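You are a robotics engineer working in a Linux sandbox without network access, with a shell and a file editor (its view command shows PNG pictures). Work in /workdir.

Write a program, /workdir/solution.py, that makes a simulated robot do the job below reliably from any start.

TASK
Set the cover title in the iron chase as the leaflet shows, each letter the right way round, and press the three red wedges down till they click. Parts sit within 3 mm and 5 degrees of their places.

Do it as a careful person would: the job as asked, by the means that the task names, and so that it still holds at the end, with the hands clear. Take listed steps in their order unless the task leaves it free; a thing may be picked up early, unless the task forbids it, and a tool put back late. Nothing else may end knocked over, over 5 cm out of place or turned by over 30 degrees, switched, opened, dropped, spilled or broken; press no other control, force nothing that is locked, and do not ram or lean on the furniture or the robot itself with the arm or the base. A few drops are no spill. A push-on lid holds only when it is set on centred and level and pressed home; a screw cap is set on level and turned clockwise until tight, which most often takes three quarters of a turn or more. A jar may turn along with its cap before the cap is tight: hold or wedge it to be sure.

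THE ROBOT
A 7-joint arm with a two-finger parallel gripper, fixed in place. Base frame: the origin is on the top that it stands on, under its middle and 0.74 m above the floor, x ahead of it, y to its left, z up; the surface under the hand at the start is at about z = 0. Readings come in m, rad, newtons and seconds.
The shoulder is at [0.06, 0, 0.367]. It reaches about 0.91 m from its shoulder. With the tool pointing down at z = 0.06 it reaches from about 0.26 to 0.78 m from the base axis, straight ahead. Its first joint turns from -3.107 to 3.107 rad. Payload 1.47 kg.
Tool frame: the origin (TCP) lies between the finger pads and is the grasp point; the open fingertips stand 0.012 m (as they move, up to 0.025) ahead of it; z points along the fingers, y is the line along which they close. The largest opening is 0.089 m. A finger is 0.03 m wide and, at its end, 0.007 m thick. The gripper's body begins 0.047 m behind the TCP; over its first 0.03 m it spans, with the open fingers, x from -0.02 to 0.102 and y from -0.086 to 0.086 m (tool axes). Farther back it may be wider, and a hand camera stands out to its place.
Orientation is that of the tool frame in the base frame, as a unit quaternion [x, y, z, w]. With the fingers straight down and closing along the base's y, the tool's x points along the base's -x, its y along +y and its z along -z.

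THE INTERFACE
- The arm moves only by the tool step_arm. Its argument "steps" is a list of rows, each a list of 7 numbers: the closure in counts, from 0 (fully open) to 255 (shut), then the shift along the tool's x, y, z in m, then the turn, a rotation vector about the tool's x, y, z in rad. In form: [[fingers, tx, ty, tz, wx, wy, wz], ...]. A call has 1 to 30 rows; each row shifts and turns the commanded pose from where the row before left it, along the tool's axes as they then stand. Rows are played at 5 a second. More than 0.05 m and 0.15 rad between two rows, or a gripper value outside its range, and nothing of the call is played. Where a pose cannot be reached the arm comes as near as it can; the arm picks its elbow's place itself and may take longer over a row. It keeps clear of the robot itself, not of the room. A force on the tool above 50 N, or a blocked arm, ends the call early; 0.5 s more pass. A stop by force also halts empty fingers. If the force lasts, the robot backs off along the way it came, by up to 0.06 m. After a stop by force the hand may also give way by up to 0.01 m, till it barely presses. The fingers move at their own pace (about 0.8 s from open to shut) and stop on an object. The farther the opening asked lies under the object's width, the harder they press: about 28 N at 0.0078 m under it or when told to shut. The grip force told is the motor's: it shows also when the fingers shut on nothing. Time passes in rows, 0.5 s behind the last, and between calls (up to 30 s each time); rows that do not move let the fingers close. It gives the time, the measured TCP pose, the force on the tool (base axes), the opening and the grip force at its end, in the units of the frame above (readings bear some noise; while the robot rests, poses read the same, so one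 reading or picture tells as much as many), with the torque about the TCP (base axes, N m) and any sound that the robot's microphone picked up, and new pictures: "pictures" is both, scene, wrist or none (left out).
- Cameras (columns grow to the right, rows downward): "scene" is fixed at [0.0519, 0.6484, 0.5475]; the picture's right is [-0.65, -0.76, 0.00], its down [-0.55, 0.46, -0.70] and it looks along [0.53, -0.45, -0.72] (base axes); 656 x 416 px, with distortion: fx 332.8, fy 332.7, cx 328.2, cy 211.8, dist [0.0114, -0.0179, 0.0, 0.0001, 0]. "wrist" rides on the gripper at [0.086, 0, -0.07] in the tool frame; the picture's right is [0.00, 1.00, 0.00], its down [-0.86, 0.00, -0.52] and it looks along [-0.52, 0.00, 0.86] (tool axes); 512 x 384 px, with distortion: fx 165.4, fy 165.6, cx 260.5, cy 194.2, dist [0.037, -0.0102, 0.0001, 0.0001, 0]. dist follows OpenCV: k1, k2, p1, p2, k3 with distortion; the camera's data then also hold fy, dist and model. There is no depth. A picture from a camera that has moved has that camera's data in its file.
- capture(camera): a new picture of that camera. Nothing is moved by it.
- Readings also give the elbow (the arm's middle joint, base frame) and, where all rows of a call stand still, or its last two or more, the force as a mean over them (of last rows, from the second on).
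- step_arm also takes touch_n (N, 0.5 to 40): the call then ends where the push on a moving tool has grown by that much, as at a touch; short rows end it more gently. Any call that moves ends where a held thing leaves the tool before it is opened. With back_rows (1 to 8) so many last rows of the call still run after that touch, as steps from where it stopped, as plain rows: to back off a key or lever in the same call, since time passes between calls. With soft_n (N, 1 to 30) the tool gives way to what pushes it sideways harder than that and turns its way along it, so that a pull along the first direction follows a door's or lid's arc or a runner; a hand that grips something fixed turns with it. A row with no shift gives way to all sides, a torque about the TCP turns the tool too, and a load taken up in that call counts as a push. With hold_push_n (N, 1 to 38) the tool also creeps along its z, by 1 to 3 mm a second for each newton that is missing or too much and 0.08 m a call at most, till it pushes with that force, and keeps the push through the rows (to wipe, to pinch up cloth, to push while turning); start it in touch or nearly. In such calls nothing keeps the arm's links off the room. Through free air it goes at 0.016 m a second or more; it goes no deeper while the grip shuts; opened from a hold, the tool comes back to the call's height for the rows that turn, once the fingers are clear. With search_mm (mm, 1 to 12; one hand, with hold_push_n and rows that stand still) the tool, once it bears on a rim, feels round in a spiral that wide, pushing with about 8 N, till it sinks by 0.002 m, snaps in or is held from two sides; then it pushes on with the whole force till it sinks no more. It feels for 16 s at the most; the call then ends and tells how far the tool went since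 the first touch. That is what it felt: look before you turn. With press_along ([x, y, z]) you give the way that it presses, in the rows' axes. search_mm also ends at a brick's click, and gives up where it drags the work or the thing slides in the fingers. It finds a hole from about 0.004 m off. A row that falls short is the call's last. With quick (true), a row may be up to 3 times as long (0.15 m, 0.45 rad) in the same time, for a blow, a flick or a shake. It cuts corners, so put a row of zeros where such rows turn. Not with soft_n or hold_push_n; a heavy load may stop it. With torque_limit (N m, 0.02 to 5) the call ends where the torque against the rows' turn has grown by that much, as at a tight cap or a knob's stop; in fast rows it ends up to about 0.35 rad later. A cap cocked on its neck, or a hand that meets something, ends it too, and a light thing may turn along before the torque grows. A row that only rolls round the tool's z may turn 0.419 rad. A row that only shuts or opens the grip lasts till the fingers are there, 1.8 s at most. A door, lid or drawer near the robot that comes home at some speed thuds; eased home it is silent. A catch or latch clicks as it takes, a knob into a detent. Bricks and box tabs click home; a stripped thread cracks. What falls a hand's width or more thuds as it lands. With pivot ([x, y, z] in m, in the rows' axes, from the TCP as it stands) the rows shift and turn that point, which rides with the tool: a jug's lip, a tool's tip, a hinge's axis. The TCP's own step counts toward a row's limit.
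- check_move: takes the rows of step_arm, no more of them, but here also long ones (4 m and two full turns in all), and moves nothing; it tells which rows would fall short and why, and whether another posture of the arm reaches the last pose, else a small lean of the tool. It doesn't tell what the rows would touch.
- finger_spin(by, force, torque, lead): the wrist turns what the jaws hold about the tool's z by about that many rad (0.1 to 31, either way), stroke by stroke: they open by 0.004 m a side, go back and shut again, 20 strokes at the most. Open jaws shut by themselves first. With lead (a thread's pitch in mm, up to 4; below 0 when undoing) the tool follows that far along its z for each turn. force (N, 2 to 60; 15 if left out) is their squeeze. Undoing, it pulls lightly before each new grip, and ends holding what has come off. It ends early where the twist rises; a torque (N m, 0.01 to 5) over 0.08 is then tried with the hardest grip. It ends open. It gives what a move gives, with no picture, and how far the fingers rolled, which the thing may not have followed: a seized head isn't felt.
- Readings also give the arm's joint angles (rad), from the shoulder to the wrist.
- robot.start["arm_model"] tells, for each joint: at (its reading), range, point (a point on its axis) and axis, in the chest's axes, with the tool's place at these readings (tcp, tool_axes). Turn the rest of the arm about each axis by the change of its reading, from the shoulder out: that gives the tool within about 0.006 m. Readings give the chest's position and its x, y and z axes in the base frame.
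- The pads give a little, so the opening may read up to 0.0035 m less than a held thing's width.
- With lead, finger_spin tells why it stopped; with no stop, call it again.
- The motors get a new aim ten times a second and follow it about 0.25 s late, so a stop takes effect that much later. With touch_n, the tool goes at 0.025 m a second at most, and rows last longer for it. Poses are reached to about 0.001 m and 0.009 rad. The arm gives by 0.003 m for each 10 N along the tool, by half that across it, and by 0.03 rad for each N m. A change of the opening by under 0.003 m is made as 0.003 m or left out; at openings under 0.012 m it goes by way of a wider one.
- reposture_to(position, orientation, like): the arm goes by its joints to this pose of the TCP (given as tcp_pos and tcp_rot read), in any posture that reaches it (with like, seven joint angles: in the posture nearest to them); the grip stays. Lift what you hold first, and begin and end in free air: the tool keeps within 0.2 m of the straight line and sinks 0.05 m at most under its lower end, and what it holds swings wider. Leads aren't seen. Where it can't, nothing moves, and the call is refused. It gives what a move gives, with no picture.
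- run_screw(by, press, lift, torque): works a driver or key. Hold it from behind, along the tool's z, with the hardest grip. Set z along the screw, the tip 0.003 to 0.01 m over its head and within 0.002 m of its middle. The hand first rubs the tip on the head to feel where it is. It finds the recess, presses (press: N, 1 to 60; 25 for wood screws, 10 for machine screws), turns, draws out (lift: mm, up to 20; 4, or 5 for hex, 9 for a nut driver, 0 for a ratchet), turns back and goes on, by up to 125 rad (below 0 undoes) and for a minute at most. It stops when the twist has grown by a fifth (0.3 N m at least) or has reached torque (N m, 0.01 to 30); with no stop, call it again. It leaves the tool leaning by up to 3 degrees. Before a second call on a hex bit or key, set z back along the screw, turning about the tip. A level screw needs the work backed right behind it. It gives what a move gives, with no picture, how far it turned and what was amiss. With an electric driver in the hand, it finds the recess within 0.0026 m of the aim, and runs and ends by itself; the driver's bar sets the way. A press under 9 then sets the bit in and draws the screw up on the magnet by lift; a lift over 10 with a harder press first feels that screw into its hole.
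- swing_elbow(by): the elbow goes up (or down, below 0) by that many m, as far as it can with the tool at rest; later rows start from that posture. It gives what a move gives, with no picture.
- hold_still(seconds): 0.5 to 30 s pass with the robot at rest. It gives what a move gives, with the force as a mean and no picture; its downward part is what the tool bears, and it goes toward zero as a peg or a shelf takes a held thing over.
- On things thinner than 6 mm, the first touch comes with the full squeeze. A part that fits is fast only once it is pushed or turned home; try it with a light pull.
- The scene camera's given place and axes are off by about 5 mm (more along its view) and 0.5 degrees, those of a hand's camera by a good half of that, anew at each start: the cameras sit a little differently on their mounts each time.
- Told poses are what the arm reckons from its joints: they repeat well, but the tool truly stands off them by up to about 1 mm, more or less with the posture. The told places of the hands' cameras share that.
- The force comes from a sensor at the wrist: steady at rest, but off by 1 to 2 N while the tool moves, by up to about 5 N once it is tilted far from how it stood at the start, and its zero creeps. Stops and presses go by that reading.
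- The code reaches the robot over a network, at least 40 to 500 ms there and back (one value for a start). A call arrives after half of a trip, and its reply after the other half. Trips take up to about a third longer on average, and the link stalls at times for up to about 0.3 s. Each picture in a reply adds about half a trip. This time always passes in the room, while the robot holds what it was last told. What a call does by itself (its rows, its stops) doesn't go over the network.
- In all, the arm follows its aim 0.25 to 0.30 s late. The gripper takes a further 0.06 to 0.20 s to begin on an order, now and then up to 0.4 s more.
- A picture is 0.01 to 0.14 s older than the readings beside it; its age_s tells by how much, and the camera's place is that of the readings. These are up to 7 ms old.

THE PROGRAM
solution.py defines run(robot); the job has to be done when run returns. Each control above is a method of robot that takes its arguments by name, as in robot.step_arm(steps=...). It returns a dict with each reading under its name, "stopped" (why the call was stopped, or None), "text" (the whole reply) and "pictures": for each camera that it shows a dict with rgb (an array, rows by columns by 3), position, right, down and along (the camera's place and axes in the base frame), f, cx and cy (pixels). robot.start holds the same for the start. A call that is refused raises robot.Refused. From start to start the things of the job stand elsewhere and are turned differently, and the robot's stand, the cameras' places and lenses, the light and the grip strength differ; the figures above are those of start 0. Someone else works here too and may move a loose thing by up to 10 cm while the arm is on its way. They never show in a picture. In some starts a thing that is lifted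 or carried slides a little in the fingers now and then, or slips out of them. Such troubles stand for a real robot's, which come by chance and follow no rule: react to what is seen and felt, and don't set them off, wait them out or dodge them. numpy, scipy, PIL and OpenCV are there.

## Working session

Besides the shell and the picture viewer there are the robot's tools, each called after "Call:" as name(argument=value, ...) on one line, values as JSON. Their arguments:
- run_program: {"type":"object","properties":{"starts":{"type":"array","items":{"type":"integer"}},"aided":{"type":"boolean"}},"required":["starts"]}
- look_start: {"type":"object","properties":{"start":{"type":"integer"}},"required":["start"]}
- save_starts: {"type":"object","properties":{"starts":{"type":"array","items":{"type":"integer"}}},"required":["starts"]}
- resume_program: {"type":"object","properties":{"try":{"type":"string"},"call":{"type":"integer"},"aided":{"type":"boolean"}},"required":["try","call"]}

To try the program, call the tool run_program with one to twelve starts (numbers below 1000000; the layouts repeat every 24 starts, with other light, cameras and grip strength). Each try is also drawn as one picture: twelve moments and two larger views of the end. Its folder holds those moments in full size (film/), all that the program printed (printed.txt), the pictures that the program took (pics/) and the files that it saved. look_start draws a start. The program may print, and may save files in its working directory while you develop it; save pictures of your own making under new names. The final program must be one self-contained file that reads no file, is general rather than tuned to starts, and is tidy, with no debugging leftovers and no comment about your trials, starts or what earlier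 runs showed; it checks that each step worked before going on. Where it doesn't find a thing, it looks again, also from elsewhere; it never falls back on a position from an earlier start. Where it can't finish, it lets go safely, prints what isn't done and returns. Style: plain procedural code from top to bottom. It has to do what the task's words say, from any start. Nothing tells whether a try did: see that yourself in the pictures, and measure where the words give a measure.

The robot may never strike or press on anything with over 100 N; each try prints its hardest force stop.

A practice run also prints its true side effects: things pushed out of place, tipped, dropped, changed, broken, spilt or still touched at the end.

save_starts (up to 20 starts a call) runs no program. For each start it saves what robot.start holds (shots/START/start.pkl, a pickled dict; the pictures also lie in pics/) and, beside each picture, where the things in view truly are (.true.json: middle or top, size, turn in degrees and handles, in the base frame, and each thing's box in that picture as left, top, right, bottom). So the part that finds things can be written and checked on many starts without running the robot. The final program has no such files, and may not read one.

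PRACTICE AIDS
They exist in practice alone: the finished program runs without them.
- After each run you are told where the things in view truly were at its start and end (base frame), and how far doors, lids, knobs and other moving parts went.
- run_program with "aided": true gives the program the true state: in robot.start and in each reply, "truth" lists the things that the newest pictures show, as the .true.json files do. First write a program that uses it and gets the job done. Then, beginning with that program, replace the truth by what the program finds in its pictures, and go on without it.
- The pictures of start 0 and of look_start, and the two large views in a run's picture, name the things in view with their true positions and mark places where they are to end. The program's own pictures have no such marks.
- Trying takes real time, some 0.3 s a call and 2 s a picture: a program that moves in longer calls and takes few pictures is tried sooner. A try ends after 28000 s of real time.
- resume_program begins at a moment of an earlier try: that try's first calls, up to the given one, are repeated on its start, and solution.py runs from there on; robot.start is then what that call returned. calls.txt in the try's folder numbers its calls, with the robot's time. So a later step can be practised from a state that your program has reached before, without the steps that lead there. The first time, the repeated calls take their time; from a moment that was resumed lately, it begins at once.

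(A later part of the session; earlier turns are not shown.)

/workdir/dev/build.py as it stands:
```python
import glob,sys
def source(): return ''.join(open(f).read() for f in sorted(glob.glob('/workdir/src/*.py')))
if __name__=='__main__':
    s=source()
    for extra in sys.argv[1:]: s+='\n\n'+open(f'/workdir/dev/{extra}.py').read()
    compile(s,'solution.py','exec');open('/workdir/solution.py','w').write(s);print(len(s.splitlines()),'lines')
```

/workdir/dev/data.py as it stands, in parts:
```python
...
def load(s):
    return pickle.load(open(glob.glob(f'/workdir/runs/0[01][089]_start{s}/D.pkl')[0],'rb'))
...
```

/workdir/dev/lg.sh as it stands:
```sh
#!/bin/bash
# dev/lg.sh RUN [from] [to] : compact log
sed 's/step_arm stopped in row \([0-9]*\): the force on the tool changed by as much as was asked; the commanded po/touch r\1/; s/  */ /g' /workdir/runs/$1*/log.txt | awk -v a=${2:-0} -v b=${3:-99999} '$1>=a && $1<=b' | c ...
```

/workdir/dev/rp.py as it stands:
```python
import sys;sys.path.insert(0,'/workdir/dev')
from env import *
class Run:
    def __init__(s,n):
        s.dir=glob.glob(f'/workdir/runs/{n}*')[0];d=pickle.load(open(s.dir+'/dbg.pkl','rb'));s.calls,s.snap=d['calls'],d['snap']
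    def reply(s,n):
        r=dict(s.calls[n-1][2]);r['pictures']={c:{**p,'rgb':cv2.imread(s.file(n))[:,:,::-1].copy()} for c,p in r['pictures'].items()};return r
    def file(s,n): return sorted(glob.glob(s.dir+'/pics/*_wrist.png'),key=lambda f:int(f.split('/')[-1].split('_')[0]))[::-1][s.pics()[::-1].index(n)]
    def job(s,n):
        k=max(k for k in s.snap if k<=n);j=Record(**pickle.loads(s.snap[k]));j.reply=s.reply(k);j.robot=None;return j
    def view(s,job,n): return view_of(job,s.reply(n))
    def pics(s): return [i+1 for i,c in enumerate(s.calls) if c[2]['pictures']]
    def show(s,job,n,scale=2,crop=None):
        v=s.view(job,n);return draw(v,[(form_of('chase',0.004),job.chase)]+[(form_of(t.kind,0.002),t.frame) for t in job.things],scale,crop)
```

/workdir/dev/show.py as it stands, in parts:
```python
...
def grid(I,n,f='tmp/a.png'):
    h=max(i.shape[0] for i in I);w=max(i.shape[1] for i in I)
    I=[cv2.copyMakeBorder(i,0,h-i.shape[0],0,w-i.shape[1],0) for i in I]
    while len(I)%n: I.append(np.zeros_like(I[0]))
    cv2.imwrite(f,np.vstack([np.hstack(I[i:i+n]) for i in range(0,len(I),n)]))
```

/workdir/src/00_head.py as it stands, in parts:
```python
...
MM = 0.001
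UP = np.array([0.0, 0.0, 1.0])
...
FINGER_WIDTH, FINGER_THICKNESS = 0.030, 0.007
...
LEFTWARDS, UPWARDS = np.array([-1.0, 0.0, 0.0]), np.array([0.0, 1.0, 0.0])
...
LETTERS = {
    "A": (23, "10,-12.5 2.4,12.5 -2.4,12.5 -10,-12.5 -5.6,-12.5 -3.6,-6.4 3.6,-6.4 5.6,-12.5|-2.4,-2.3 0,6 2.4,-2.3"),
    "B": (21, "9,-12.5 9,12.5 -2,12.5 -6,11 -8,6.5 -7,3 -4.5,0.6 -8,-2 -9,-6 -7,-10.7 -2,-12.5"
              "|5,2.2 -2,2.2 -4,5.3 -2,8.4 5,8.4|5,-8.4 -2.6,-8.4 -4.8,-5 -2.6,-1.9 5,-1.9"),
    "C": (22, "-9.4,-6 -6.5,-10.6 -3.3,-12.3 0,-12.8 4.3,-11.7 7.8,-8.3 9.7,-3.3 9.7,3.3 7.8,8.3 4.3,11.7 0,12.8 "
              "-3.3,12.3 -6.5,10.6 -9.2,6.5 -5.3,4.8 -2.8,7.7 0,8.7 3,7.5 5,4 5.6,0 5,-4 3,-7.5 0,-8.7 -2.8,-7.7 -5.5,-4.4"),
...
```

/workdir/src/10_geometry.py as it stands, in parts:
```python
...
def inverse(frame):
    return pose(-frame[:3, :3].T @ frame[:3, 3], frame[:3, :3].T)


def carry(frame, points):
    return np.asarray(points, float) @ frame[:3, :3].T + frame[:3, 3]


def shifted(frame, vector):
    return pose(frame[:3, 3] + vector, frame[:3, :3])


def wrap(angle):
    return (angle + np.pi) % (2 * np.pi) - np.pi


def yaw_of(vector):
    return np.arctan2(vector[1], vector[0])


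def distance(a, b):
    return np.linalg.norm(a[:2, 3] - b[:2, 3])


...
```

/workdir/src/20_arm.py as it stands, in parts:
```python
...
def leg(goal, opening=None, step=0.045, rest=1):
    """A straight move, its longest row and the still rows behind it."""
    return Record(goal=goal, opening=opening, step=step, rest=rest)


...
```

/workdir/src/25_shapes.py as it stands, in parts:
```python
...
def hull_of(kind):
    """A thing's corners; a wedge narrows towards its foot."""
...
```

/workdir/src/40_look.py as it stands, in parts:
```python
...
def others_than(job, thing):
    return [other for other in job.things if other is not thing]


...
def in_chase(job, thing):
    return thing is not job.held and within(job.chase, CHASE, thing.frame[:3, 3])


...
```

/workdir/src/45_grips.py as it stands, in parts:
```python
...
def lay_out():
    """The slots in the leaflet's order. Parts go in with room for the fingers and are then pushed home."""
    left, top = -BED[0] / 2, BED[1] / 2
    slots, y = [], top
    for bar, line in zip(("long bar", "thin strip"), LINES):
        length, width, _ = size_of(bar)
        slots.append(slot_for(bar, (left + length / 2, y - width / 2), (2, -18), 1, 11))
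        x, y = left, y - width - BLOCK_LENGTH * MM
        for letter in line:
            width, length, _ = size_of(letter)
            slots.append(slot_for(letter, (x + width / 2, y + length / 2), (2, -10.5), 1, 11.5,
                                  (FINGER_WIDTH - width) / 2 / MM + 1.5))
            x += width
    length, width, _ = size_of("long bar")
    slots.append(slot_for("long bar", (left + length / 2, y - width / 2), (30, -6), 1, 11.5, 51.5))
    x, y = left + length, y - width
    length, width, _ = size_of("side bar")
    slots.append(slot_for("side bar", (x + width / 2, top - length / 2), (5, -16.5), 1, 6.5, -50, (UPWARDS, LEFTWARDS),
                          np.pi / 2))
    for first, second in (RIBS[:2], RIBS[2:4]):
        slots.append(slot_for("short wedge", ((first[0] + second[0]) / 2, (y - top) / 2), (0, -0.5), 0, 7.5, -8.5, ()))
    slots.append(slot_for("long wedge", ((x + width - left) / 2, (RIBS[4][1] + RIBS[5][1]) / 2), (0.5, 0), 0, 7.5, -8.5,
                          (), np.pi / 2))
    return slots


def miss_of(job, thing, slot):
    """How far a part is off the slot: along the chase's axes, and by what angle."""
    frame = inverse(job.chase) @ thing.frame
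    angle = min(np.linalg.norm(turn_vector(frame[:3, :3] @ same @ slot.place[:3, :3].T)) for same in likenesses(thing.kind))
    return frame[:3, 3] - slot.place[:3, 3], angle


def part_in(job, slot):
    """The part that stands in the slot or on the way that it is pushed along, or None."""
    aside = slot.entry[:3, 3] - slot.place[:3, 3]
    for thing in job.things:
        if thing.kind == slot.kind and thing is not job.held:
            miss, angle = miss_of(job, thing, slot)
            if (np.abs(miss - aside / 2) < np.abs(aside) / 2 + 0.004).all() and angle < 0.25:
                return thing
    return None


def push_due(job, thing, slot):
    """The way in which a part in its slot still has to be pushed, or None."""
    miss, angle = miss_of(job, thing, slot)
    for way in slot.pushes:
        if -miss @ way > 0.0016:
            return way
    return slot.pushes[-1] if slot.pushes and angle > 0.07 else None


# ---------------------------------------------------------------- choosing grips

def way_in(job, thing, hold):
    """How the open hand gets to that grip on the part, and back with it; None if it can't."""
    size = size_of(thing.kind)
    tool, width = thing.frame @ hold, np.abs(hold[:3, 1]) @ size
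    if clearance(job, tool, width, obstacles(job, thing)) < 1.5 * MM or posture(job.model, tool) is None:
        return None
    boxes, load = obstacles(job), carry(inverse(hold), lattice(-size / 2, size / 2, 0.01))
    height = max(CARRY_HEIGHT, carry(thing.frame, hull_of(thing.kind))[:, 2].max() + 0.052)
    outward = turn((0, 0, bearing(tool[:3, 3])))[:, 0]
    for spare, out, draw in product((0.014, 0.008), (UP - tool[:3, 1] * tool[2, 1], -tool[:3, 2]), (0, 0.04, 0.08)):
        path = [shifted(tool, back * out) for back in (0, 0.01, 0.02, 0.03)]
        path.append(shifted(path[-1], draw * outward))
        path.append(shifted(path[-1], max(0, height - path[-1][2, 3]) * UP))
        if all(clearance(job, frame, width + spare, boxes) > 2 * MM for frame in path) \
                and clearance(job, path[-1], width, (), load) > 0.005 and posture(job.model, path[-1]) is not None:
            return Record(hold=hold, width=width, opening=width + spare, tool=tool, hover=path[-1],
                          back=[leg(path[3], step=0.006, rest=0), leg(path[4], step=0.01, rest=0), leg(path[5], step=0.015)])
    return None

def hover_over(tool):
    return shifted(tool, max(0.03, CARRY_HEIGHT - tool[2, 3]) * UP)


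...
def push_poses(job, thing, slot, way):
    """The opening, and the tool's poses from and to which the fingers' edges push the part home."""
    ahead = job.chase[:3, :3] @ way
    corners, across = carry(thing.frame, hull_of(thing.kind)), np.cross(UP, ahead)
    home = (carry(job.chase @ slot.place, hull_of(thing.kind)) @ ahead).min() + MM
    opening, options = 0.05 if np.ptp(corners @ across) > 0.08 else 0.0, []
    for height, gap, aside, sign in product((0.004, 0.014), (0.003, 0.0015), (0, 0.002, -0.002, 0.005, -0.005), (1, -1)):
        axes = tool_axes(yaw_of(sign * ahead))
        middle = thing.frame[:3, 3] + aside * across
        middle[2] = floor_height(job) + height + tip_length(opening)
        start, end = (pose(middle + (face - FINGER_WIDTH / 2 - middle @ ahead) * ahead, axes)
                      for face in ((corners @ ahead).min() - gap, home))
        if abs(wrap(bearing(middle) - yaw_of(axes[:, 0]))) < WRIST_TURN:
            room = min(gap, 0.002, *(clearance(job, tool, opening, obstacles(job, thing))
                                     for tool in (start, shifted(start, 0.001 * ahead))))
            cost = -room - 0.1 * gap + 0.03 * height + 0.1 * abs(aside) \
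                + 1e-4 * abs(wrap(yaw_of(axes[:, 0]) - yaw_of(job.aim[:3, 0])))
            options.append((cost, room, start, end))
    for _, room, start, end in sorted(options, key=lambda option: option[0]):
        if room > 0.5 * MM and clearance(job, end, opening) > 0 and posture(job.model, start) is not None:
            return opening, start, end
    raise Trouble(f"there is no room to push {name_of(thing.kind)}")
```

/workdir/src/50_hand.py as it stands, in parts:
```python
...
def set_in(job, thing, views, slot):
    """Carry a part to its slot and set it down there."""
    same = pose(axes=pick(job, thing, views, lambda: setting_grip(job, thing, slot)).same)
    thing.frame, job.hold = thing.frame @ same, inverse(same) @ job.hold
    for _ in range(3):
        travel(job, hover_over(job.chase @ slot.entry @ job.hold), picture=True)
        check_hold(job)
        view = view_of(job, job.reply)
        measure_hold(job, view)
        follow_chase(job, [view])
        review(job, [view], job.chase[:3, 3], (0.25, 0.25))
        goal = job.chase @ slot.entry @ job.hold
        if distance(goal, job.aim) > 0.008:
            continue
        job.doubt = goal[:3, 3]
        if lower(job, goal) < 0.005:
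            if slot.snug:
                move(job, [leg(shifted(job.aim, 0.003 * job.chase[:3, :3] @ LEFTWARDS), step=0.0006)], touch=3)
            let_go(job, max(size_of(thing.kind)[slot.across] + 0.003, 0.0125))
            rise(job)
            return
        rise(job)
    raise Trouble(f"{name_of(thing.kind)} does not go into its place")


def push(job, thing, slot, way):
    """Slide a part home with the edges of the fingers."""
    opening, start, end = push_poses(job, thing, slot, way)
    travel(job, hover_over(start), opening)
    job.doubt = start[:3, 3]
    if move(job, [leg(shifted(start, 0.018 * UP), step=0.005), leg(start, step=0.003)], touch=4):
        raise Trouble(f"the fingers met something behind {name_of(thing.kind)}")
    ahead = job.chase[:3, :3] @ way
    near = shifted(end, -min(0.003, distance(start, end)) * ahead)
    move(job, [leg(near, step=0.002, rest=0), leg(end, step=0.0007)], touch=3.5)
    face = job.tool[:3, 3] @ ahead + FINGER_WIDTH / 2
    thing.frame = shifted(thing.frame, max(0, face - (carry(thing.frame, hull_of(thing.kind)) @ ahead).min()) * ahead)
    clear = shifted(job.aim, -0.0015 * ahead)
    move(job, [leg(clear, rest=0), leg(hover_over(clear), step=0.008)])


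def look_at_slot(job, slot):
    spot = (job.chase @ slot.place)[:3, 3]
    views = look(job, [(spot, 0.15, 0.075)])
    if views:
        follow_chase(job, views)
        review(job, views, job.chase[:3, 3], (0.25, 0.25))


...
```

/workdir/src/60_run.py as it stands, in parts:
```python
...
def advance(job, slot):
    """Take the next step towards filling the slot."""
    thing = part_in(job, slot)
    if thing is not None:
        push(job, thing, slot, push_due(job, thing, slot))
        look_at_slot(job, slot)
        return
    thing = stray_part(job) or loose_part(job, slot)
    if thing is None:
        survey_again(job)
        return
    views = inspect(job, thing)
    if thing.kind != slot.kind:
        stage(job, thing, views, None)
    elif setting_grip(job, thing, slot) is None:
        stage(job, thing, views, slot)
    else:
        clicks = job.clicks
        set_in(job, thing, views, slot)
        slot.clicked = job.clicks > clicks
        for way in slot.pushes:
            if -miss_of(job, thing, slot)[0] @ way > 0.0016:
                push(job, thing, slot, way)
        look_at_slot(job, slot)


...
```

View /workdir/runs/015_start60/film.png

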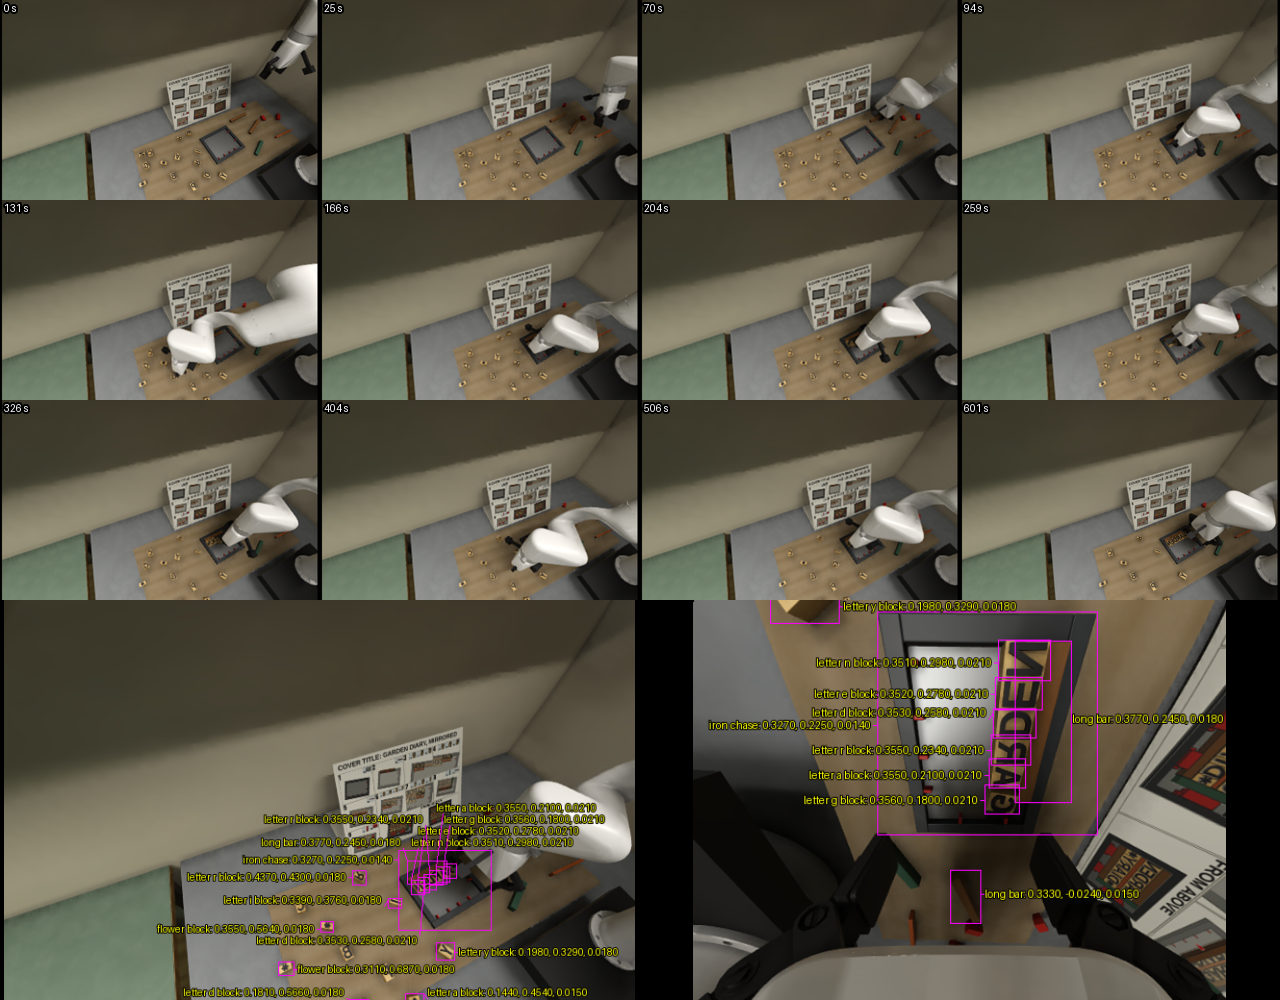

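```bash
cd /workdir; export OMP_NUM_THREADS=1 OPENBLAS_NUM_THREADS=1; dev/lg.sh 015_start60 150 | grep -v chase | cut -c1-130| head -70; cat > tmp/q2.py <<'E'
import sys;sys.path.insert(0,'/workdir/dev')
from rp import *
R=Run('015_start60')
I=[]
for n in (55,70,75,95):
    j=R.job(n);I.append(R.show(j,n,5,(carry(j.chase,(-0.05,0.03,0.01)),480)))
grid(I,2)
E
python tmp/q2.py
```

```text
 153 425.4 pushed to [0.1 0.3 0.0] force [ 0.8 -2.4 0.8]
 154 426.7 -> miss [ 0.5 -0.6 -0.1] 0.2 deg things 23
 154 426.7 advance <E>
 154 426.7 push [E [349.6 278.8 20.5] up[-0.0 -0.0 1.0]] <E>
 158 436.7 pushed to [ 0.3 -0.1 -0.0] force [-0.4 -2.5 0.0]
 159 438.0 -> miss [ 0.5 -1.6 -0.0] 0.8 deg things 23
 159 438.0 advance <N>
 159 438.0 push [N [348.3 298.2 20.4] up[0.0 0.0 1.0]] <N>
 163 447.7 pushed to [ 0.6 0.2 -0.1] force [ 0.1 -1.7 -0.2]
 164 449.0 -> miss [ 0.8 0.2 -0.0] 0.3 deg things 23
 164 449.0 advance <long bar>
 164 449.0 push [long bar [376.4 244.6 17.9] up[-0.0 -0.0 1.0]] <long bar>
 167 455.9 ! touch r8s [ 0.5 -0.7 -0.1]
 168 460.2 pushed to [ 0.8 -0.1 -0.1] force [ 0.7 0.5 -0.1]
 169 461.3 -> miss [ 0.1 0.3 -0.0] 0.2 deg things 23
 169 461.3 advance <D>
 169 461.3 push [D [350.8 257.9 20.5] up[0.0 0.0 1.0]] <D>
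 173 473.3 pushed to [ 0.3 -0.1 -0.0] force [ 0.3 -2.7 1.0]
 174 474.6 -> miss [ 0.6 0.1 -0.0] 0.1 deg things 23
 174 474.6 advance <N>
 174 474.6 push [N [348.9 298.6 20.5] up[-0.0 0.0 1.0]] <N>
 178 483.9 pushed to [ 0.2 0.4 -0.0] force [ 0.7 -2.4 0.4]
 179 485.2 -> miss [ 0.7 -0.9 -0.0] 0.4 deg things 23
 179 485.2 advance <E>
 179 485.2 push [E [350.2 278.5 20.5] up[-0.0 -0.0 1.0]] <E>
 183 495.7 pushed to [ 0.7 0.0 -0.0] force [ 0.7 -2.4 0.7]
 184 497.0 -> miss [ 0.7 0.0 -0.0] 0.1 deg things 23
 184 497.0 advance <N>
 184 497.0 push [N [348.2 298.1 20.4] up[0.0 0.0 1.0]] <N>
 188 506.3 pushed to [ 0.7 0.4 -0.1] force [-0.2 -1.7 0.2]
 189 507.6 -> miss [ 0.7 -0.3 -0.0] 0.2 deg things 23
 189 507.6 advance <D>
 189 507.6 push [D [350.9 257.6 20.6] up[ 0.0 -0.0 1.0]] <D>
 192 513.4 ! touch r9s [-0.6 -0.1 0.0]
 193 518.4 pushed to [ 0.8 -0.5 0.1] force [ 0.1 -0.6 -0.0]
 194 519.6 -> miss [ 0.9 0.2 -0.0] 0.1 deg things 23
 194 519.6 advance <R>
 194 519.6 push [R [351.6 235.8 20.6] up[ 0.0 -0.0 1.0]] <R>
 198 529.8 pushed to [1.2 0.2 0.1] force [ 0.2 -0.2 -0.0]
 199 531.0 -> miss [ 1.2 0.3 -0.0] 0.4 deg things 23
 199 531.0 advance <A>
 199 531.0 push [A [353.1 212.9 20.5] up[ 0.0 -0.0 1.0]] <A>
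 203 541.0 pushed to [1.3 0.0 0.0] force [ 1.0 -2.7 0.4]
 204 542.2 -> miss [1.1 0.3 0.0] 0.2 deg things 23
 204 542.2 advance <G>
 204 542.2 inspect [G [290.3 421.9 17.5] up[0.0 0.0 1.0]]
 205 544.8 refresh [-0.0 -0.1 0.0] [-0.0 0.0 1.1]
 205 544.8 set_in [G [290.2 421.9 17.5] up[ 0.0 -0.0 1.0]] <G>
 206 548.7 refresh [-0.0 0.1 -0.0] [-0.0 0.0 -0.1]
 209 556.5 took: opening 30.1 width 30.0 q [ 0.7 0.5 0.4 2.2 -0.4 0.5 -0.5]
 210 558.8 in hand [ 0.2 0.1 -1.0] [ 0.0 -0.4 0.0]
 211 558.8 ! touch r17 [0.3 0.0 0.2]
 211 563.1 lowered: off [-0.3 -0.0 1.1] [ 0.1 -0.0 0.2] q [ 0.3 0.4 0.2 2.7 -0.4 0.1 -0.7]
 214 567.7 push [G [346.9 191.9 20.5] up[ 0.0 -0.0 1.0]] <G>
 217 574.7 ! touch r12 [-0.9 -0.2 -0.2]
 218 580.3 pushed to [-0.1 -0.2 -0.0] force [ 0.1 -0.9 -0.2]
 219 581.6 forget [G [356.6 191.8 20.5] up[ 0.0 -0.0 1.0]]
 219 581.6 scan for ['G'] found [G [356.1 179.9 20.6] up[ 0.0 -0.0 1.0]]
 219 581.6 -> miss NONE things 23
 219 581.6 advance <R>
 219 581.6 push [R [354.5 234.6 20.5] up[-0.0 0.0 1.0]] <R>
 219 581.6 TROUBLE in push_poses : there is no room to push the letter R
 219 581.6 recover
 219 581.6 free_hand
 220 581.6 . hold_still [0.61, 0.11, 0.08, 2.87, -0.05, 0.16, 0.69]
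 220 583.8 look_round
 222 590.3 advance <R>
 222 590.3 push [R [354.5 234.7 20.7] up[0.0 0.0 1.0]] <R>
 222 590.3 TROUBLE in push_poses : there is no room to push the letter R
 222 590.3 recover
```

View /workdir/tmp/a.png

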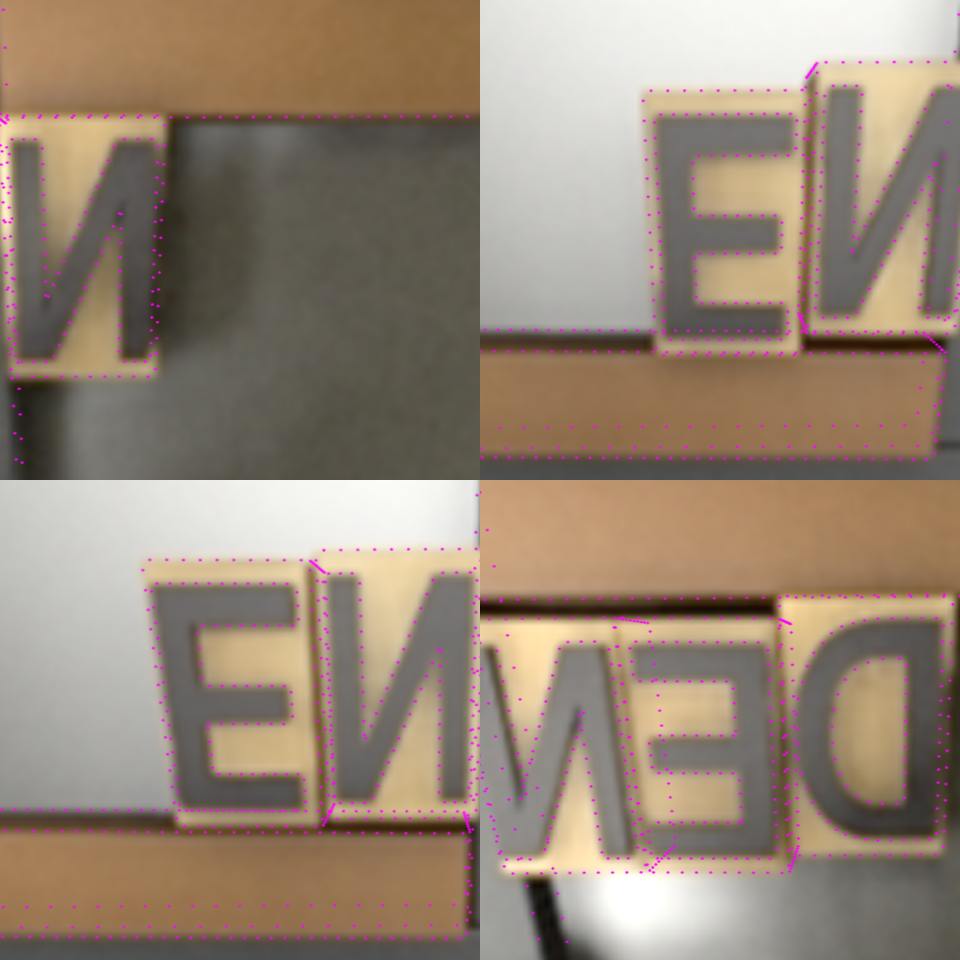

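```bash
cd /workdir; cat > dev/exp2.py <<'E'
RESUME=('015_start60',55)
def _truth(job,out):
    s=''
    for t in out.get('truth',[]):
        L=carry(inverse(job.chase),t['centre'])
        if abs(L[0])<0.09 and abs(L[1])<0.07 and 'chase' not in t['name']:
            s+=' %s%s%.0f'%(t['name'].replace('letter ','')[:1],L*1e3,np.degrees(wrap(np.radians(t['yaw'])-yaw_of(job.chase[:3,0]))))
    return s
_move=move
def move(job,legs,picture=False,touch=None):
    if distance(job.aim,job.chase)>0.1 or job.aim[2,3]>0.07: return _move(job,legs,picture,touch)
    for l in legs:
        hit=_move(job,[l],True,touch)
        print(carry(inverse(job.chase),job.tool[:3,3])*1e3,'F',np.array(job.reply['contact_force'])@job.chase[:3,:3],hit,_truth(job,job.reply))
        if hit: return True
    return False
def set_form(job):
    for i in (2,3):
        advance(job,job.slots[i]);print('look',_truth(job,job.reply))
E
python dev/build.py dbg exp2; python - <<'E'
import json,glob
print(json.load(open(sorted(glob.glob('/workdir/shots/12/pics/*scene.true.json'))[0])) .__repr__()[:500])
E
```

```text
1887 lines
{'time_s': 0.0, 'things': [{'name': 'iron chase', 'centre': [0.326, 0.225, 0.014], 'size': [0.194, 0.147, 0.015], 'yaw': -87.0, 'tilt': 0, 'foot_top_z': [0.006, 0.021], 'box': [249, 81, 351, 186]}, {'name': 'letter n block', 'centre': [0.435, 0.651, 0.018], 'size': [0.02, 0.03, 0.023], 'yaw': 178.0, 'tilt': 0, 'foot_top_z': [0.006, 0.029], 'box': [345, 326, 362, 349]}, {'name': 'letter e block', 'centre': [0.444, 0.366, 0.018], 'size': [0.02, 0.03, 0.023], 'yaw': -7.0, 'tilt': 0, 'foot_top_z': [
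```

Call:
resume_program(try="015_start60", call=55, aided=true)

```text
start 60: the program ran to its end; ended at 263 s after 36 calls; force stops 0; side effects: none; picture: runs/016_start60/film.png
truly, at the start (base frame, m): iron chase middle [0.326, 0.225, 0.014], turned -87.0 degrees; letter n block middle [0.435, 0.651, 0.018], turned 178.0 degrees; letter e block middle [0.444, 0.366, 0.018], turned -7.0 degrees; letter d block middle [0.229, 0.397, 0.018], turned -37.0 degrees; letter r block middle [0.437, 0.43, 0.018], turned 126.0 degrees; letter a block middle [0.145, 0.454, 0.015], turned -105.0 degrees; letter g block middle [0.376, 0.649, 0.018], turned -73.0 degrees; flower block middle [0.355, 0.564, 0.018], turned 149.0 degrees; letter y block middle [0.198, 0.329, 0.018], turned -59.0 degrees; letter r block middle [0.292, 0.409, 0.018], turned 130.0 degrees; letter a block middle [0.355, 0.487, 0.018], turned 52.0 degrees; letter i block middle [0.339, 0.376, 0.018], turned -41.0 degrees; letter d block middle [0.181, 0.566, 0.018], turned -158.0 degrees; flower block middle [0.311, 0.687, 0.018], turned 0.0 degrees; long bar middle [0.42, 0.02, 0.015], turned -87.0 degrees; long bar middle [0.333, -0.024, 0.015], turned -70.0 degrees
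truly, at the end (base frame, m): iron chase middle [0.326, 0.225, 0.014], turned -87.0 degrees; letter n block middle [0.348, 0.298, 0.021], turned -87.0 degrees; letter e block middle [0.351, 0.278, 0.021], turned -87.0 degrees; letter d block middle [0.353, 0.258, 0.021], turned -87.0 degrees; letter r block middle [0.437, 0.43, 0.018], turned 126.0 degrees; letter a block middle [0.144, 0.454, 0.015], turned -104.0 degrees; letter g block middle [0.376, 0.649, 0.018], turned -73.0 degrees; flower block middle [0.355, 0.564, 0.018], turned 149.0 degrees; letter y block middle [0.198, 0.329, 0.018], turned -59.0 degrees; letter r block middle [0.292, 0.409, 0.018], turned 130.0 degrees; letter a block middle [0.355, 0.487, 0.018], turned 52.0 degrees; letter i block middle [0.339, 0.376, 0.018], turned -41.0 degrees; letter d block middle [0.181, 0.566, 0.018], turned -158.0 degrees; flower block middle [0.311, 0.687, 0.018], turned 0.0 degrees; long bar middle [0.376, 0.245, 0.018], turned -87.0 degrees; long bar middle [0.333, -0.024, 0.015], turned -70.0 degrees
[-45.0  17.7  31.1] F [ 2.2 -0.0  1.0] False  n[-71.1  29.1   7.5]-0 e[-51.7  17.9   7.5]-0 l[-16.7  51.0   4.5]-0
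[-46.4  17.6  61.2] F [-0.2  0.0 -0.2] False  n[-71.1  28.1   7.5]-0 e[-51.7  17.9   7.5]-0 l[-16.7  51.0   4.5]-0
[-52.0  -3.3  23.4] F [-0.2  0.0 -0.2] False  n[-71.1  28.1   7.5]-0 e[-51.1  26.9   7.5]-0 l[-16.7  51.0   4.5]-0
[-52.2  -1.4  23.3] F [-0.1 -2.8  0.7] False  n[-71.1  28.1   7.5]-0 e[-51.0  28.9   7.5]-0 l[-16.7  51.0   4.5]-0
[-52.2  -1.5  23.3] F [-0.3 -0.9 -0.3] False  n[-71.1  28.1   7.5]-0 e[-51.0  28.9   7.5]-0 l[-16.7  51.0   4.5]-0
[-51.5  -2.4  68.7] F [-0.2  0.3  0.1] False  n[-71.2  26.1   7.5]-0 e[-51.1  27.9   7.5]-0 l[-16.7  51.0   4.5]-0
look  n[-71.0  26.1   7.5]-0 e[-50.9  27.9   7.5]-0 l[-16.5  51.0   4.5]-0
[-24.0  17.6  32.0] F [1.5 0.3 0.1] True  n[-70.9  26.0   7.5]-0 e[-50.8  27.8   7.5]-0 d[-30.3  17.7   7.5]-0 l[-16.4  50.9   4.5]-0
[-23.8  17.7  61.6] F [-0.2  0.3 -0.3] False  n[-70.9  26.0   7.5]-0 e[-50.8  27.8   7.5]-0 d[-30.3  17.7   7.5]-0 l[-16.4  50.9   4.5]-0
[-30.7  -3.5  23.2] F [-0.2  0.3 -0.2] False  n[-70.9  26.0   7.5]-0 e[-50.8  27.8   7.5]-0 d[-29.8  26.6   7.5]-0 l[-16.4  50.9   4.5]-0
[-31.0  -1.6  23.0] F [-0.7 -2.4  0.3] False  n[-70.9  26.0   7.5]-0 e[-50.8  27.8   7.5]-0 d[-30.7  28.7   7.5]-0 l[-16.4  50.9   4.5]-0
[-31.0  -1.6  23.0] F [-0.6 -1.4 -0.1] False  n[-70.9  26.0   7.5]-0 e[-50.8  27.8   7.5]-0 d[-29.7  28.6   7.5]-0 l[-16.4  50.9   4.5]-0
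[-31.7  -2.7  68.1] F [-0.3  0.0 -0.3] False  n[-70.9  26.0   7.5]-0 e[-50.8  27.8   7.5]-0 d[-30.7  28.7   7.5]-0 l[-16.4  50.9   4.5]-0
look  n[-71.0  25.6   7.5]-0 e[-50.8  27.5   7.5]-0 d[-30.8  28.4   7.5]-0 l[-16.5  50.6   4.5]-0
real 302 s, sim 262 s, troubles 0
```

```bash
cd /workdir; cat > dev/ed.py <<'E'
def sub(f,a,b,n=1):
    s=open('/workdir/src/'+f).read();assert s.count(a)>=1,(f,a);open('/workdir/src/'+f,'w').write(s.replace(a,b) if n==0 else s.replace(a,b,n))
def cut(f,a,b,new):
    s=open('/workdir/src/'+f).read();i=s.index(a);j=s.index(b,i) if b else len(s);open('/workdir/src/'+f,'w').write(s[:i]+new+s[j:])
E
PYTHONPATH=dev python - <<'E'
from ed import *
cut('45_grips.py',"def part_in","# ---------------------------------------------------------------- choosing",'''def part_in(job, slot):
    """The part that stands in the slot or where it can be pushed into it from, or None."""
    aside = np.abs(slot.entry[:3, 3] - slot.place[:3, 3])
    reach = np.maximum(aside + 0.006, 0.018) if slot.pushes else aside + 0.004
    for thing in job.things:
        if thing.kind == slot.kind and thing is not job.held:
            (x, y, z), angle = miss_of(job, thing, slot)
            if -0.004 < x < reach[0] and -reach[1] < y < 0.004 and abs(z) < 0.004 and angle < 0.35:
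                return thing
    return None


def outline_in_chase(job, thing):
    return carry(inverse(job.chase) @ thing.frame, hull_of(thing.kind))


def is_backed(job, thing, way):
    """Whether another part stands behind it, which a push that way has to go through."""
    across, own = np.cross(UP, way), outline_in_chase(job, thing)
    for other in others_than(job, thing):
        corners = outline_in_chase(job, other)
        shared = min((own @ across).max(), (corners @ across).max()) - max((own @ across).min(), (corners @ across).min())
        if in_chase(job, other) and shared > 0.005 and -0.004 < (own @ way).min() - (corners @ way).max() < 0.02:
            return True
    return False


def way_to_go(job, thing, slot, way):
    """How far the hindmost corner of a part is from home."""
    return (carry(slot.place, hull_of(thing.kind)) @ way).min() - (outline_in_chase(job, thing) @ way).min()


def push_due(job, thing, slot):
    """The way in which a part in its slot still has to be pushed, or None."""
    for way in slot.pushes:
        slack = 0.003 if way is UPWARDS and thing.kind in LETTERS else 0.0019
        if way_to_go(job, thing, slot, way) > slack and not is_backed(job, thing, way):
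            return way
    return None


''')
sub('45_grips.py',"@ ahead).min() + MM\n","@ ahead).min() + 0.002\n")
sub('45_grips.py',"(2, -10.5), 1, 11.5","(2.5, -10.5), 1, 11.5")
sub('45_grips.py',"(2, -18), 1, 11","(2.5, -18), 1, 11")
cut('50_hand.py',"    near = shifted(end,","def look_at_slot",'''    near = shifted(end, -min(0.0045, distance(start, end)) * ahead)
    move(job, [leg(near, step=0.002, rest=0), leg(end, step=0.0006)], touch=2.5)
    face = job.tool[:3, 3] @ ahead + FINGER_WIDTH / 2
    thing.frame = shifted(thing.frame, max(0, face - (carry(thing.frame, hull_of(thing.kind)) @ ahead).min()) * ahead)
    clear = shifted(job.aim, -min(0.004, distance(start, job.aim)) * ahead)
    move(job, [leg(clear, step=0.001, rest=2), leg(hover_over(clear), step=0.008)])


''')
sub('50_hand.py',"""                move(job, [leg(shifted(job.aim, 0.003 * job.chase[:3, :3] @ LEFTWARDS), step=0.0006)], touch=3)
""","""                ahead = job.chase[:3, :3] @ LEFTWARDS
                move(job, [leg(shifted(job.aim, 0.0045 * ahead), step=0.0006)], touch=2.2)
                move(job, [leg(shifted(job.aim, -0.0005 * ahead))])
""")
sub('60_run.py',"-miss_of(job, thing, slot)[0] @ way > 0.0016","way_to_go(job, thing, slot, way) > 0.002")
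E
python dev/build.py dbg; dev/lg.sh 015_start56 | grep -E "TROUBLE|forget|scan|!.*(reach|blocked)" | head -30;  dev/lg.sh 015_start55 | grep -E "TROUBLE|forget|scan|!.*(reach|blocked)" | head -8
```

```text
1889 lines
 16 49.1 scan for found
 31 103.9 forget [* [358.3 147.3 17.5] up[-0.0 -0.0 1.0]]
 31 103.9 scan for ['*', '*'] found
 32 107.1 scan for ['*', '*'] found [* [158.4 572.1 21.0] up[0.0 1.0 0.0]]
 46 142.4 forget [G [157.9 591.0 17.5] up[0.0 0.0 1.0]]
 46 142.4 forget [* [158.4 572.1 21.0] up[0.0 1.0 0.0]]
 46 142.4 scan for ['G', '*', '*'] found
 47 145.1 scan for ['G', '*', '*'] found [G [158.1 590.7 17.6] up[ 0.0 -0.0 1.0]]
 52 159.3 scan for ['*', '*'] found
 61 183.3 scan for ['*', '*'] found
 62 185.7 scan for ['*', '*'] found
 67 199.4 scan for ['*', '*'] found
 76 223.9 scan for ['*', '*'] found [* [346.3 223.7 27.3] up[0.2 1.0 0.0]]
 78 235.6 forget [* [347.0 216.9 24.0] up[ 0.0 1.0 -0.0]]
 78 235.6 TROUBLE in refresh : a flower block is not where it was
 81 240.0 scan for ['*', '*'] found [* [357.7 147.5 17.5] up[ 0.0 -0.0 1.0]]
 85 255.3 forget [G [157.7 590.9 17.6] up[ 0.0 -0.0 1.0]]
 100 299.1 forget [* [357.7 147.5 17.5] up[ 0.0 -0.0 1.0]]
 100 299.1 scan for ['*', '*'] found [* [256.8 276.4 20.6] up[ 0.0 0.0 -1.0]]
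 105 312.9 forget [* [256.9 276.2 20.6] up[ 0.0 0.0 -1.0]]
 105 312.9 scan for ['*', '*'] found
 110 325.3 scan for ['*', '*'] found
 115 338.5 scan for ['*', '*'] found [* [258.7 276.8 23.1] up[-0.0 0.0 -1.0]]
 116 340.9 forget [* [258.3 276.9 23.1] up[-0.0 0.0 -1.0]]
 116 340.9 TROUBLE in refresh : a flower block is not where it was
 119 347.2 scan for ['*', '*'] found
 120 351.0 scan for ['*', '*'] found
 125 367.9 scan for ['*', '*'] found [* [320.3 214.6 20.5] up[-0.0 0.0 -1.0]]
 135 393.2 forget [* [318.9 202.4 13.5] up[ 0.0 0.0 -1.0]]
 135 393.2 TROUBLE in refresh : a flower block is not where it was
 16 50.4 scan for found
 113 347.1 TROUBLE in check_hold : the letter A is not in the grip as it should be
 118 358.3 forget [A [341.7 384.7 17.8] up[-0.0 -0.0 1.0]]
 118 358.3 scan for ['A', 'A'] found [A [399.8 402.0 17.5] up[ 0.0 -0.0 1.0]]
 153 453.6 TROUBLE in push_poses : there is no room to push the letter R
 156 462.6 TROUBLE in push_poses : there is no room to push the letter R
 157 464.6 TROUBLE in push_poses : there is no room to push the letter R
 158 466.0 TROUBLE in push_poses : there is no room to push the letter R
```

Call:
run_program(starts=[56,55,60])

```text
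start 56: the program ran to its end; ended at 272 s after 94 calls; force stops 0; side effects: none; picture: runs/017_start56/film.png
truly, at the start (base frame, m): iron chase middle [0.3, 0.29, 0.014], turned -90.0 degrees; letter n block middle [0.176, 0.407, 0.018], turned -150.0 degrees; letter e block middle [0.293, 0.526, 0.018], turned 157.0 degrees; letter d block middle [0.409, 0.386, 0.018], turned -102.0 degrees; letter r block middle [0.352, 0.636, 0.018], turned -82.0 degrees; letter a block middle [0.467, 0.598, 0.018], turned 120.0 degrees; letter g block middle [0.158, 0.591, 0.018], turned 173.0 degrees; flower block middle [0.398, 0.221, 0.018], turned -176.0 degrees; letter y block middle [0.339, 0.457, 0.018], turned -121.0 degrees; letter r block middle [0.261, 0.419, 0.018], turned 177.0 degrees; letter a block middle [0.161, 0.485, 0.018], turned 144.0 degrees; letter i block middle [0.388, 0.483, 0.018], turned 14.0 degrees; letter d block middle [0.239, 0.603, 0.018], turned -28.0 degrees; flower block middle [0.358, 0.148, 0.018], turned 108.0 degrees; long bar middle [0.452, 0.097, 0.015], turned 73.0 degrees; long bar middle [0.3, 0.061, 0.015], turned 101.0 degrees
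truly, at the end (base frame, m): iron chase middle [0.3, 0.29, 0.014], turned -90.0 degrees; letter n block middle [0.329, 0.362, 0.021], turned -90.0 degrees; letter e block middle [0.329, 0.342, 0.021], turned -90.0 degrees; letter d block middle [0.409, 0.386, 0.018], turned -102.0 degrees; letter r block middle [0.352, 0.636, 0.018], turned -82.0 degrees; letter a block middle [0.467, 0.598, 0.018], turned 120.0 degrees; letter g block middle [0.158, 0.591, 0.018], turned 173.0 degrees; flower block middle [0.398, 0.221, 0.018], turned -176.0 degrees; letter y block middle [0.339, 0.457, 0.018], turned -121.0 degrees; letter r block middle [0.261, 0.419, 0.018], turned 177.0 degrees; letter a block middle [0.161, 0.485, 0.018], turned 144.0 degrees; letter i block middle [0.388, 0.483, 0.018], turned 14.0 degrees; letter d block middle [0.239, 0.603, 0.018], turned -28.0 degrees; flower block middle [0.358, 0.148, 0.018], turned 108.0 degrees; long bar middle [0.452, 0.097, 0.015], turned 73.0 degrees; long bar middle [0.351, 0.307, 0.018], turned 90.0 degrees
Stopped: the letter D could not be got into its place.
real 353 s, sim 272 s, troubles 12

start 55: the program ran to its end; ended at 1162 s after 388 calls; force stops 0; side effects: none; picture: runs/017_start55/film.png
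truly, at the start (base frame, m): iron chase middle [0.289, 0.224, 0.014], turned 8.0 degrees; letter n block middle [0.441, 0.405, 0.018], turned 26.0 degrees; letter e block middle [0.192, 0.552, 0.018], turned 67.0 degrees; letter d block middle [0.33, 0.546, 0.018], turned 74.0 degrees; letter r block middle [0.295, 0.657, 0.018], turned 159.0 degrees; letter a block middle [0.341, 0.386, 0.018], turned -2.0 degrees; letter g block middle [0.373, 0.443, 0.018], turned 111.0 degrees; flower block middle [0.385, 0.557, 0.018], turned -170.0 degrees; letter y block middle [0.148, 0.608, 0.018], turned 111.0 degrees; letter r block middle [0.291, 0.393, 0.018], turned -103.0 degrees; letter a block middle [0.208, 0.406, 0.018], turned 53.0 degrees; letter i block middle [0.456, 0.596, 0.018], turned 166.0 degrees; letter d block middle [0.214, 0.677, 0.018], turned 165.0 degrees; flower block middle [0.443, 0.208, 0.018], turned -168.0 degrees; long bar middle [0.201, -0.13, 0.015], turned 88.0 degrees; long bar middle [0.236, 0.064, 0.015], turned 36.0 degrees
truly, at the end (base frame, m): iron chase middle [0.289, 0.225, 0.014], turned 8.0 degrees; letter n block middle [0.214, 0.243, 0.021], turned 8.0 degrees; letter e block middle [0.234, 0.246, 0.021], turned 8.0 degrees; letter d block middle [0.254, 0.249, 0.021], turned 8.0 degrees; letter r block middle [0.256, 0.208, 0.021], turned 8.0 degrees; letter a block middle [0.298, 0.255, 0.021], turned 8.0 degrees; letter g block middle [0.32, 0.258, 0.021], turned 8.0 degrees; flower block middle [0.385, 0.557, 0.018], turned -170.0 degrees; letter y block middle [0.234, 0.206, 0.021], turned 8.0 degrees; letter r block middle [0.275, 0.252, 0.021], turned 8.0 degrees; letter a block middle [0.281, 0.214, 0.021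], turned 9.0 degrees; letter i block middle [0.3, 0.217, 0.021], turned 8.0 degrees; letter d block middle [0.214, 0.677, 0.018], turned 165.0 degrees; flower block middle [0.216, 0.205, 0.021], turned -172.0 degrees; long bar middle [0.201, -0.13, 0.015], turned 88.0 degrees; long bar middle [0.264, 0.273, 0.018], turned 8.0 degrees
Stopped: the thin strip could not be got into its place.
real 1482 s, sim 1162 s, troubles 2

start 60: the program ran to its end; ended at 1207 s after 465 calls; force stops 0; side effects: ty is still touched; picture: runs/017_start60/film.png
truly, at the start (base frame, m): iron chase middle [0.326, 0.225, 0.014], turned -87.0 degrees; letter n block middle [0.435, 0.651, 0.018], turned 178.0 degrees; letter e block middle [0.444, 0.366, 0.018], turned -7.0 degrees; letter d block middle [0.229, 0.397, 0.018], turned -37.0 degrees; letter r block middle [0.437, 0.43, 0.018], turned 126.0 degrees; letter a block middle [0.145, 0.454, 0.015], turned -105.0 degrees; letter g block middle [0.376, 0.649, 0.018], turned -73.0 degrees; flower block middle [0.355, 0.564, 0.018], turned 149.0 degrees; letter y block middle [0.198, 0.329, 0.018], turned -59.0 degrees; letter r block middle [0.292, 0.409, 0.018], turned 130.0 degrees; letter a block middle [0.355, 0.487, 0.018], turned 52.0 degrees; letter i block middle [0.339, 0.376, 0.018], turned -41.0 degrees; letter d block middle [0.181, 0.566, 0.018], turned -158.0 degrees; flower block middle [0.311, 0.687, 0.018], turned 0.0 degrees; long bar middle [0.42, 0.02, 0.015], turned -87.0 degrees; long bar middle [0.333, -0.024, 0.015], turned -70.0 degrees
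truly, at the end (base frame, m): iron chase middle [0.33, 0.226, 0.014], turned -87.0 degrees; letter n block middle [0.355, 0.299, 0.021], turned -88.0 degrees; letter e block middle [0.356, 0.279, 0.021], turned -88.0 degrees; letter d block middle [0.357, 0.258, 0.021], turned -88.0 degrees; letter g block middle [0.359, 0.191, 0.021], turned -88.0 degrees; flower block middle [0.317, 0.3, 0.021], turned 92.0 degrees; letter y block middle [0.318, 0.282, 0.021], turned -88.0 degrees; letter r block middle [0.358, 0.237, 0.021], turned -88.0 degrees; letter a block middle [0.358, 0.214, 0.021], turned -88.0 degrees; letter i block middle [0.339, 0.376, 0.018], turned -41.0 degrees; letter d block middle [0.181, 0.566, 0.018], turned -158.0 degrees; flower block middle [0.29, 0.418, 0.049], turned 64.0 degrees; long bar middle [0.38, 0.245, 0.018], turned -87.0 degrees; long bar middle [0.333, -0.024, 0.015], turned -70.0 degrees; thin strip middle [0.338, 0.244, 0.018], turned -88.0 degrees; short wedge middle [0.479, -0.089, 0.016], turned -57.0 degrees
Stopped: the hand can't be freed.
real 1580 s, sim 1207 s, troubles 15
```

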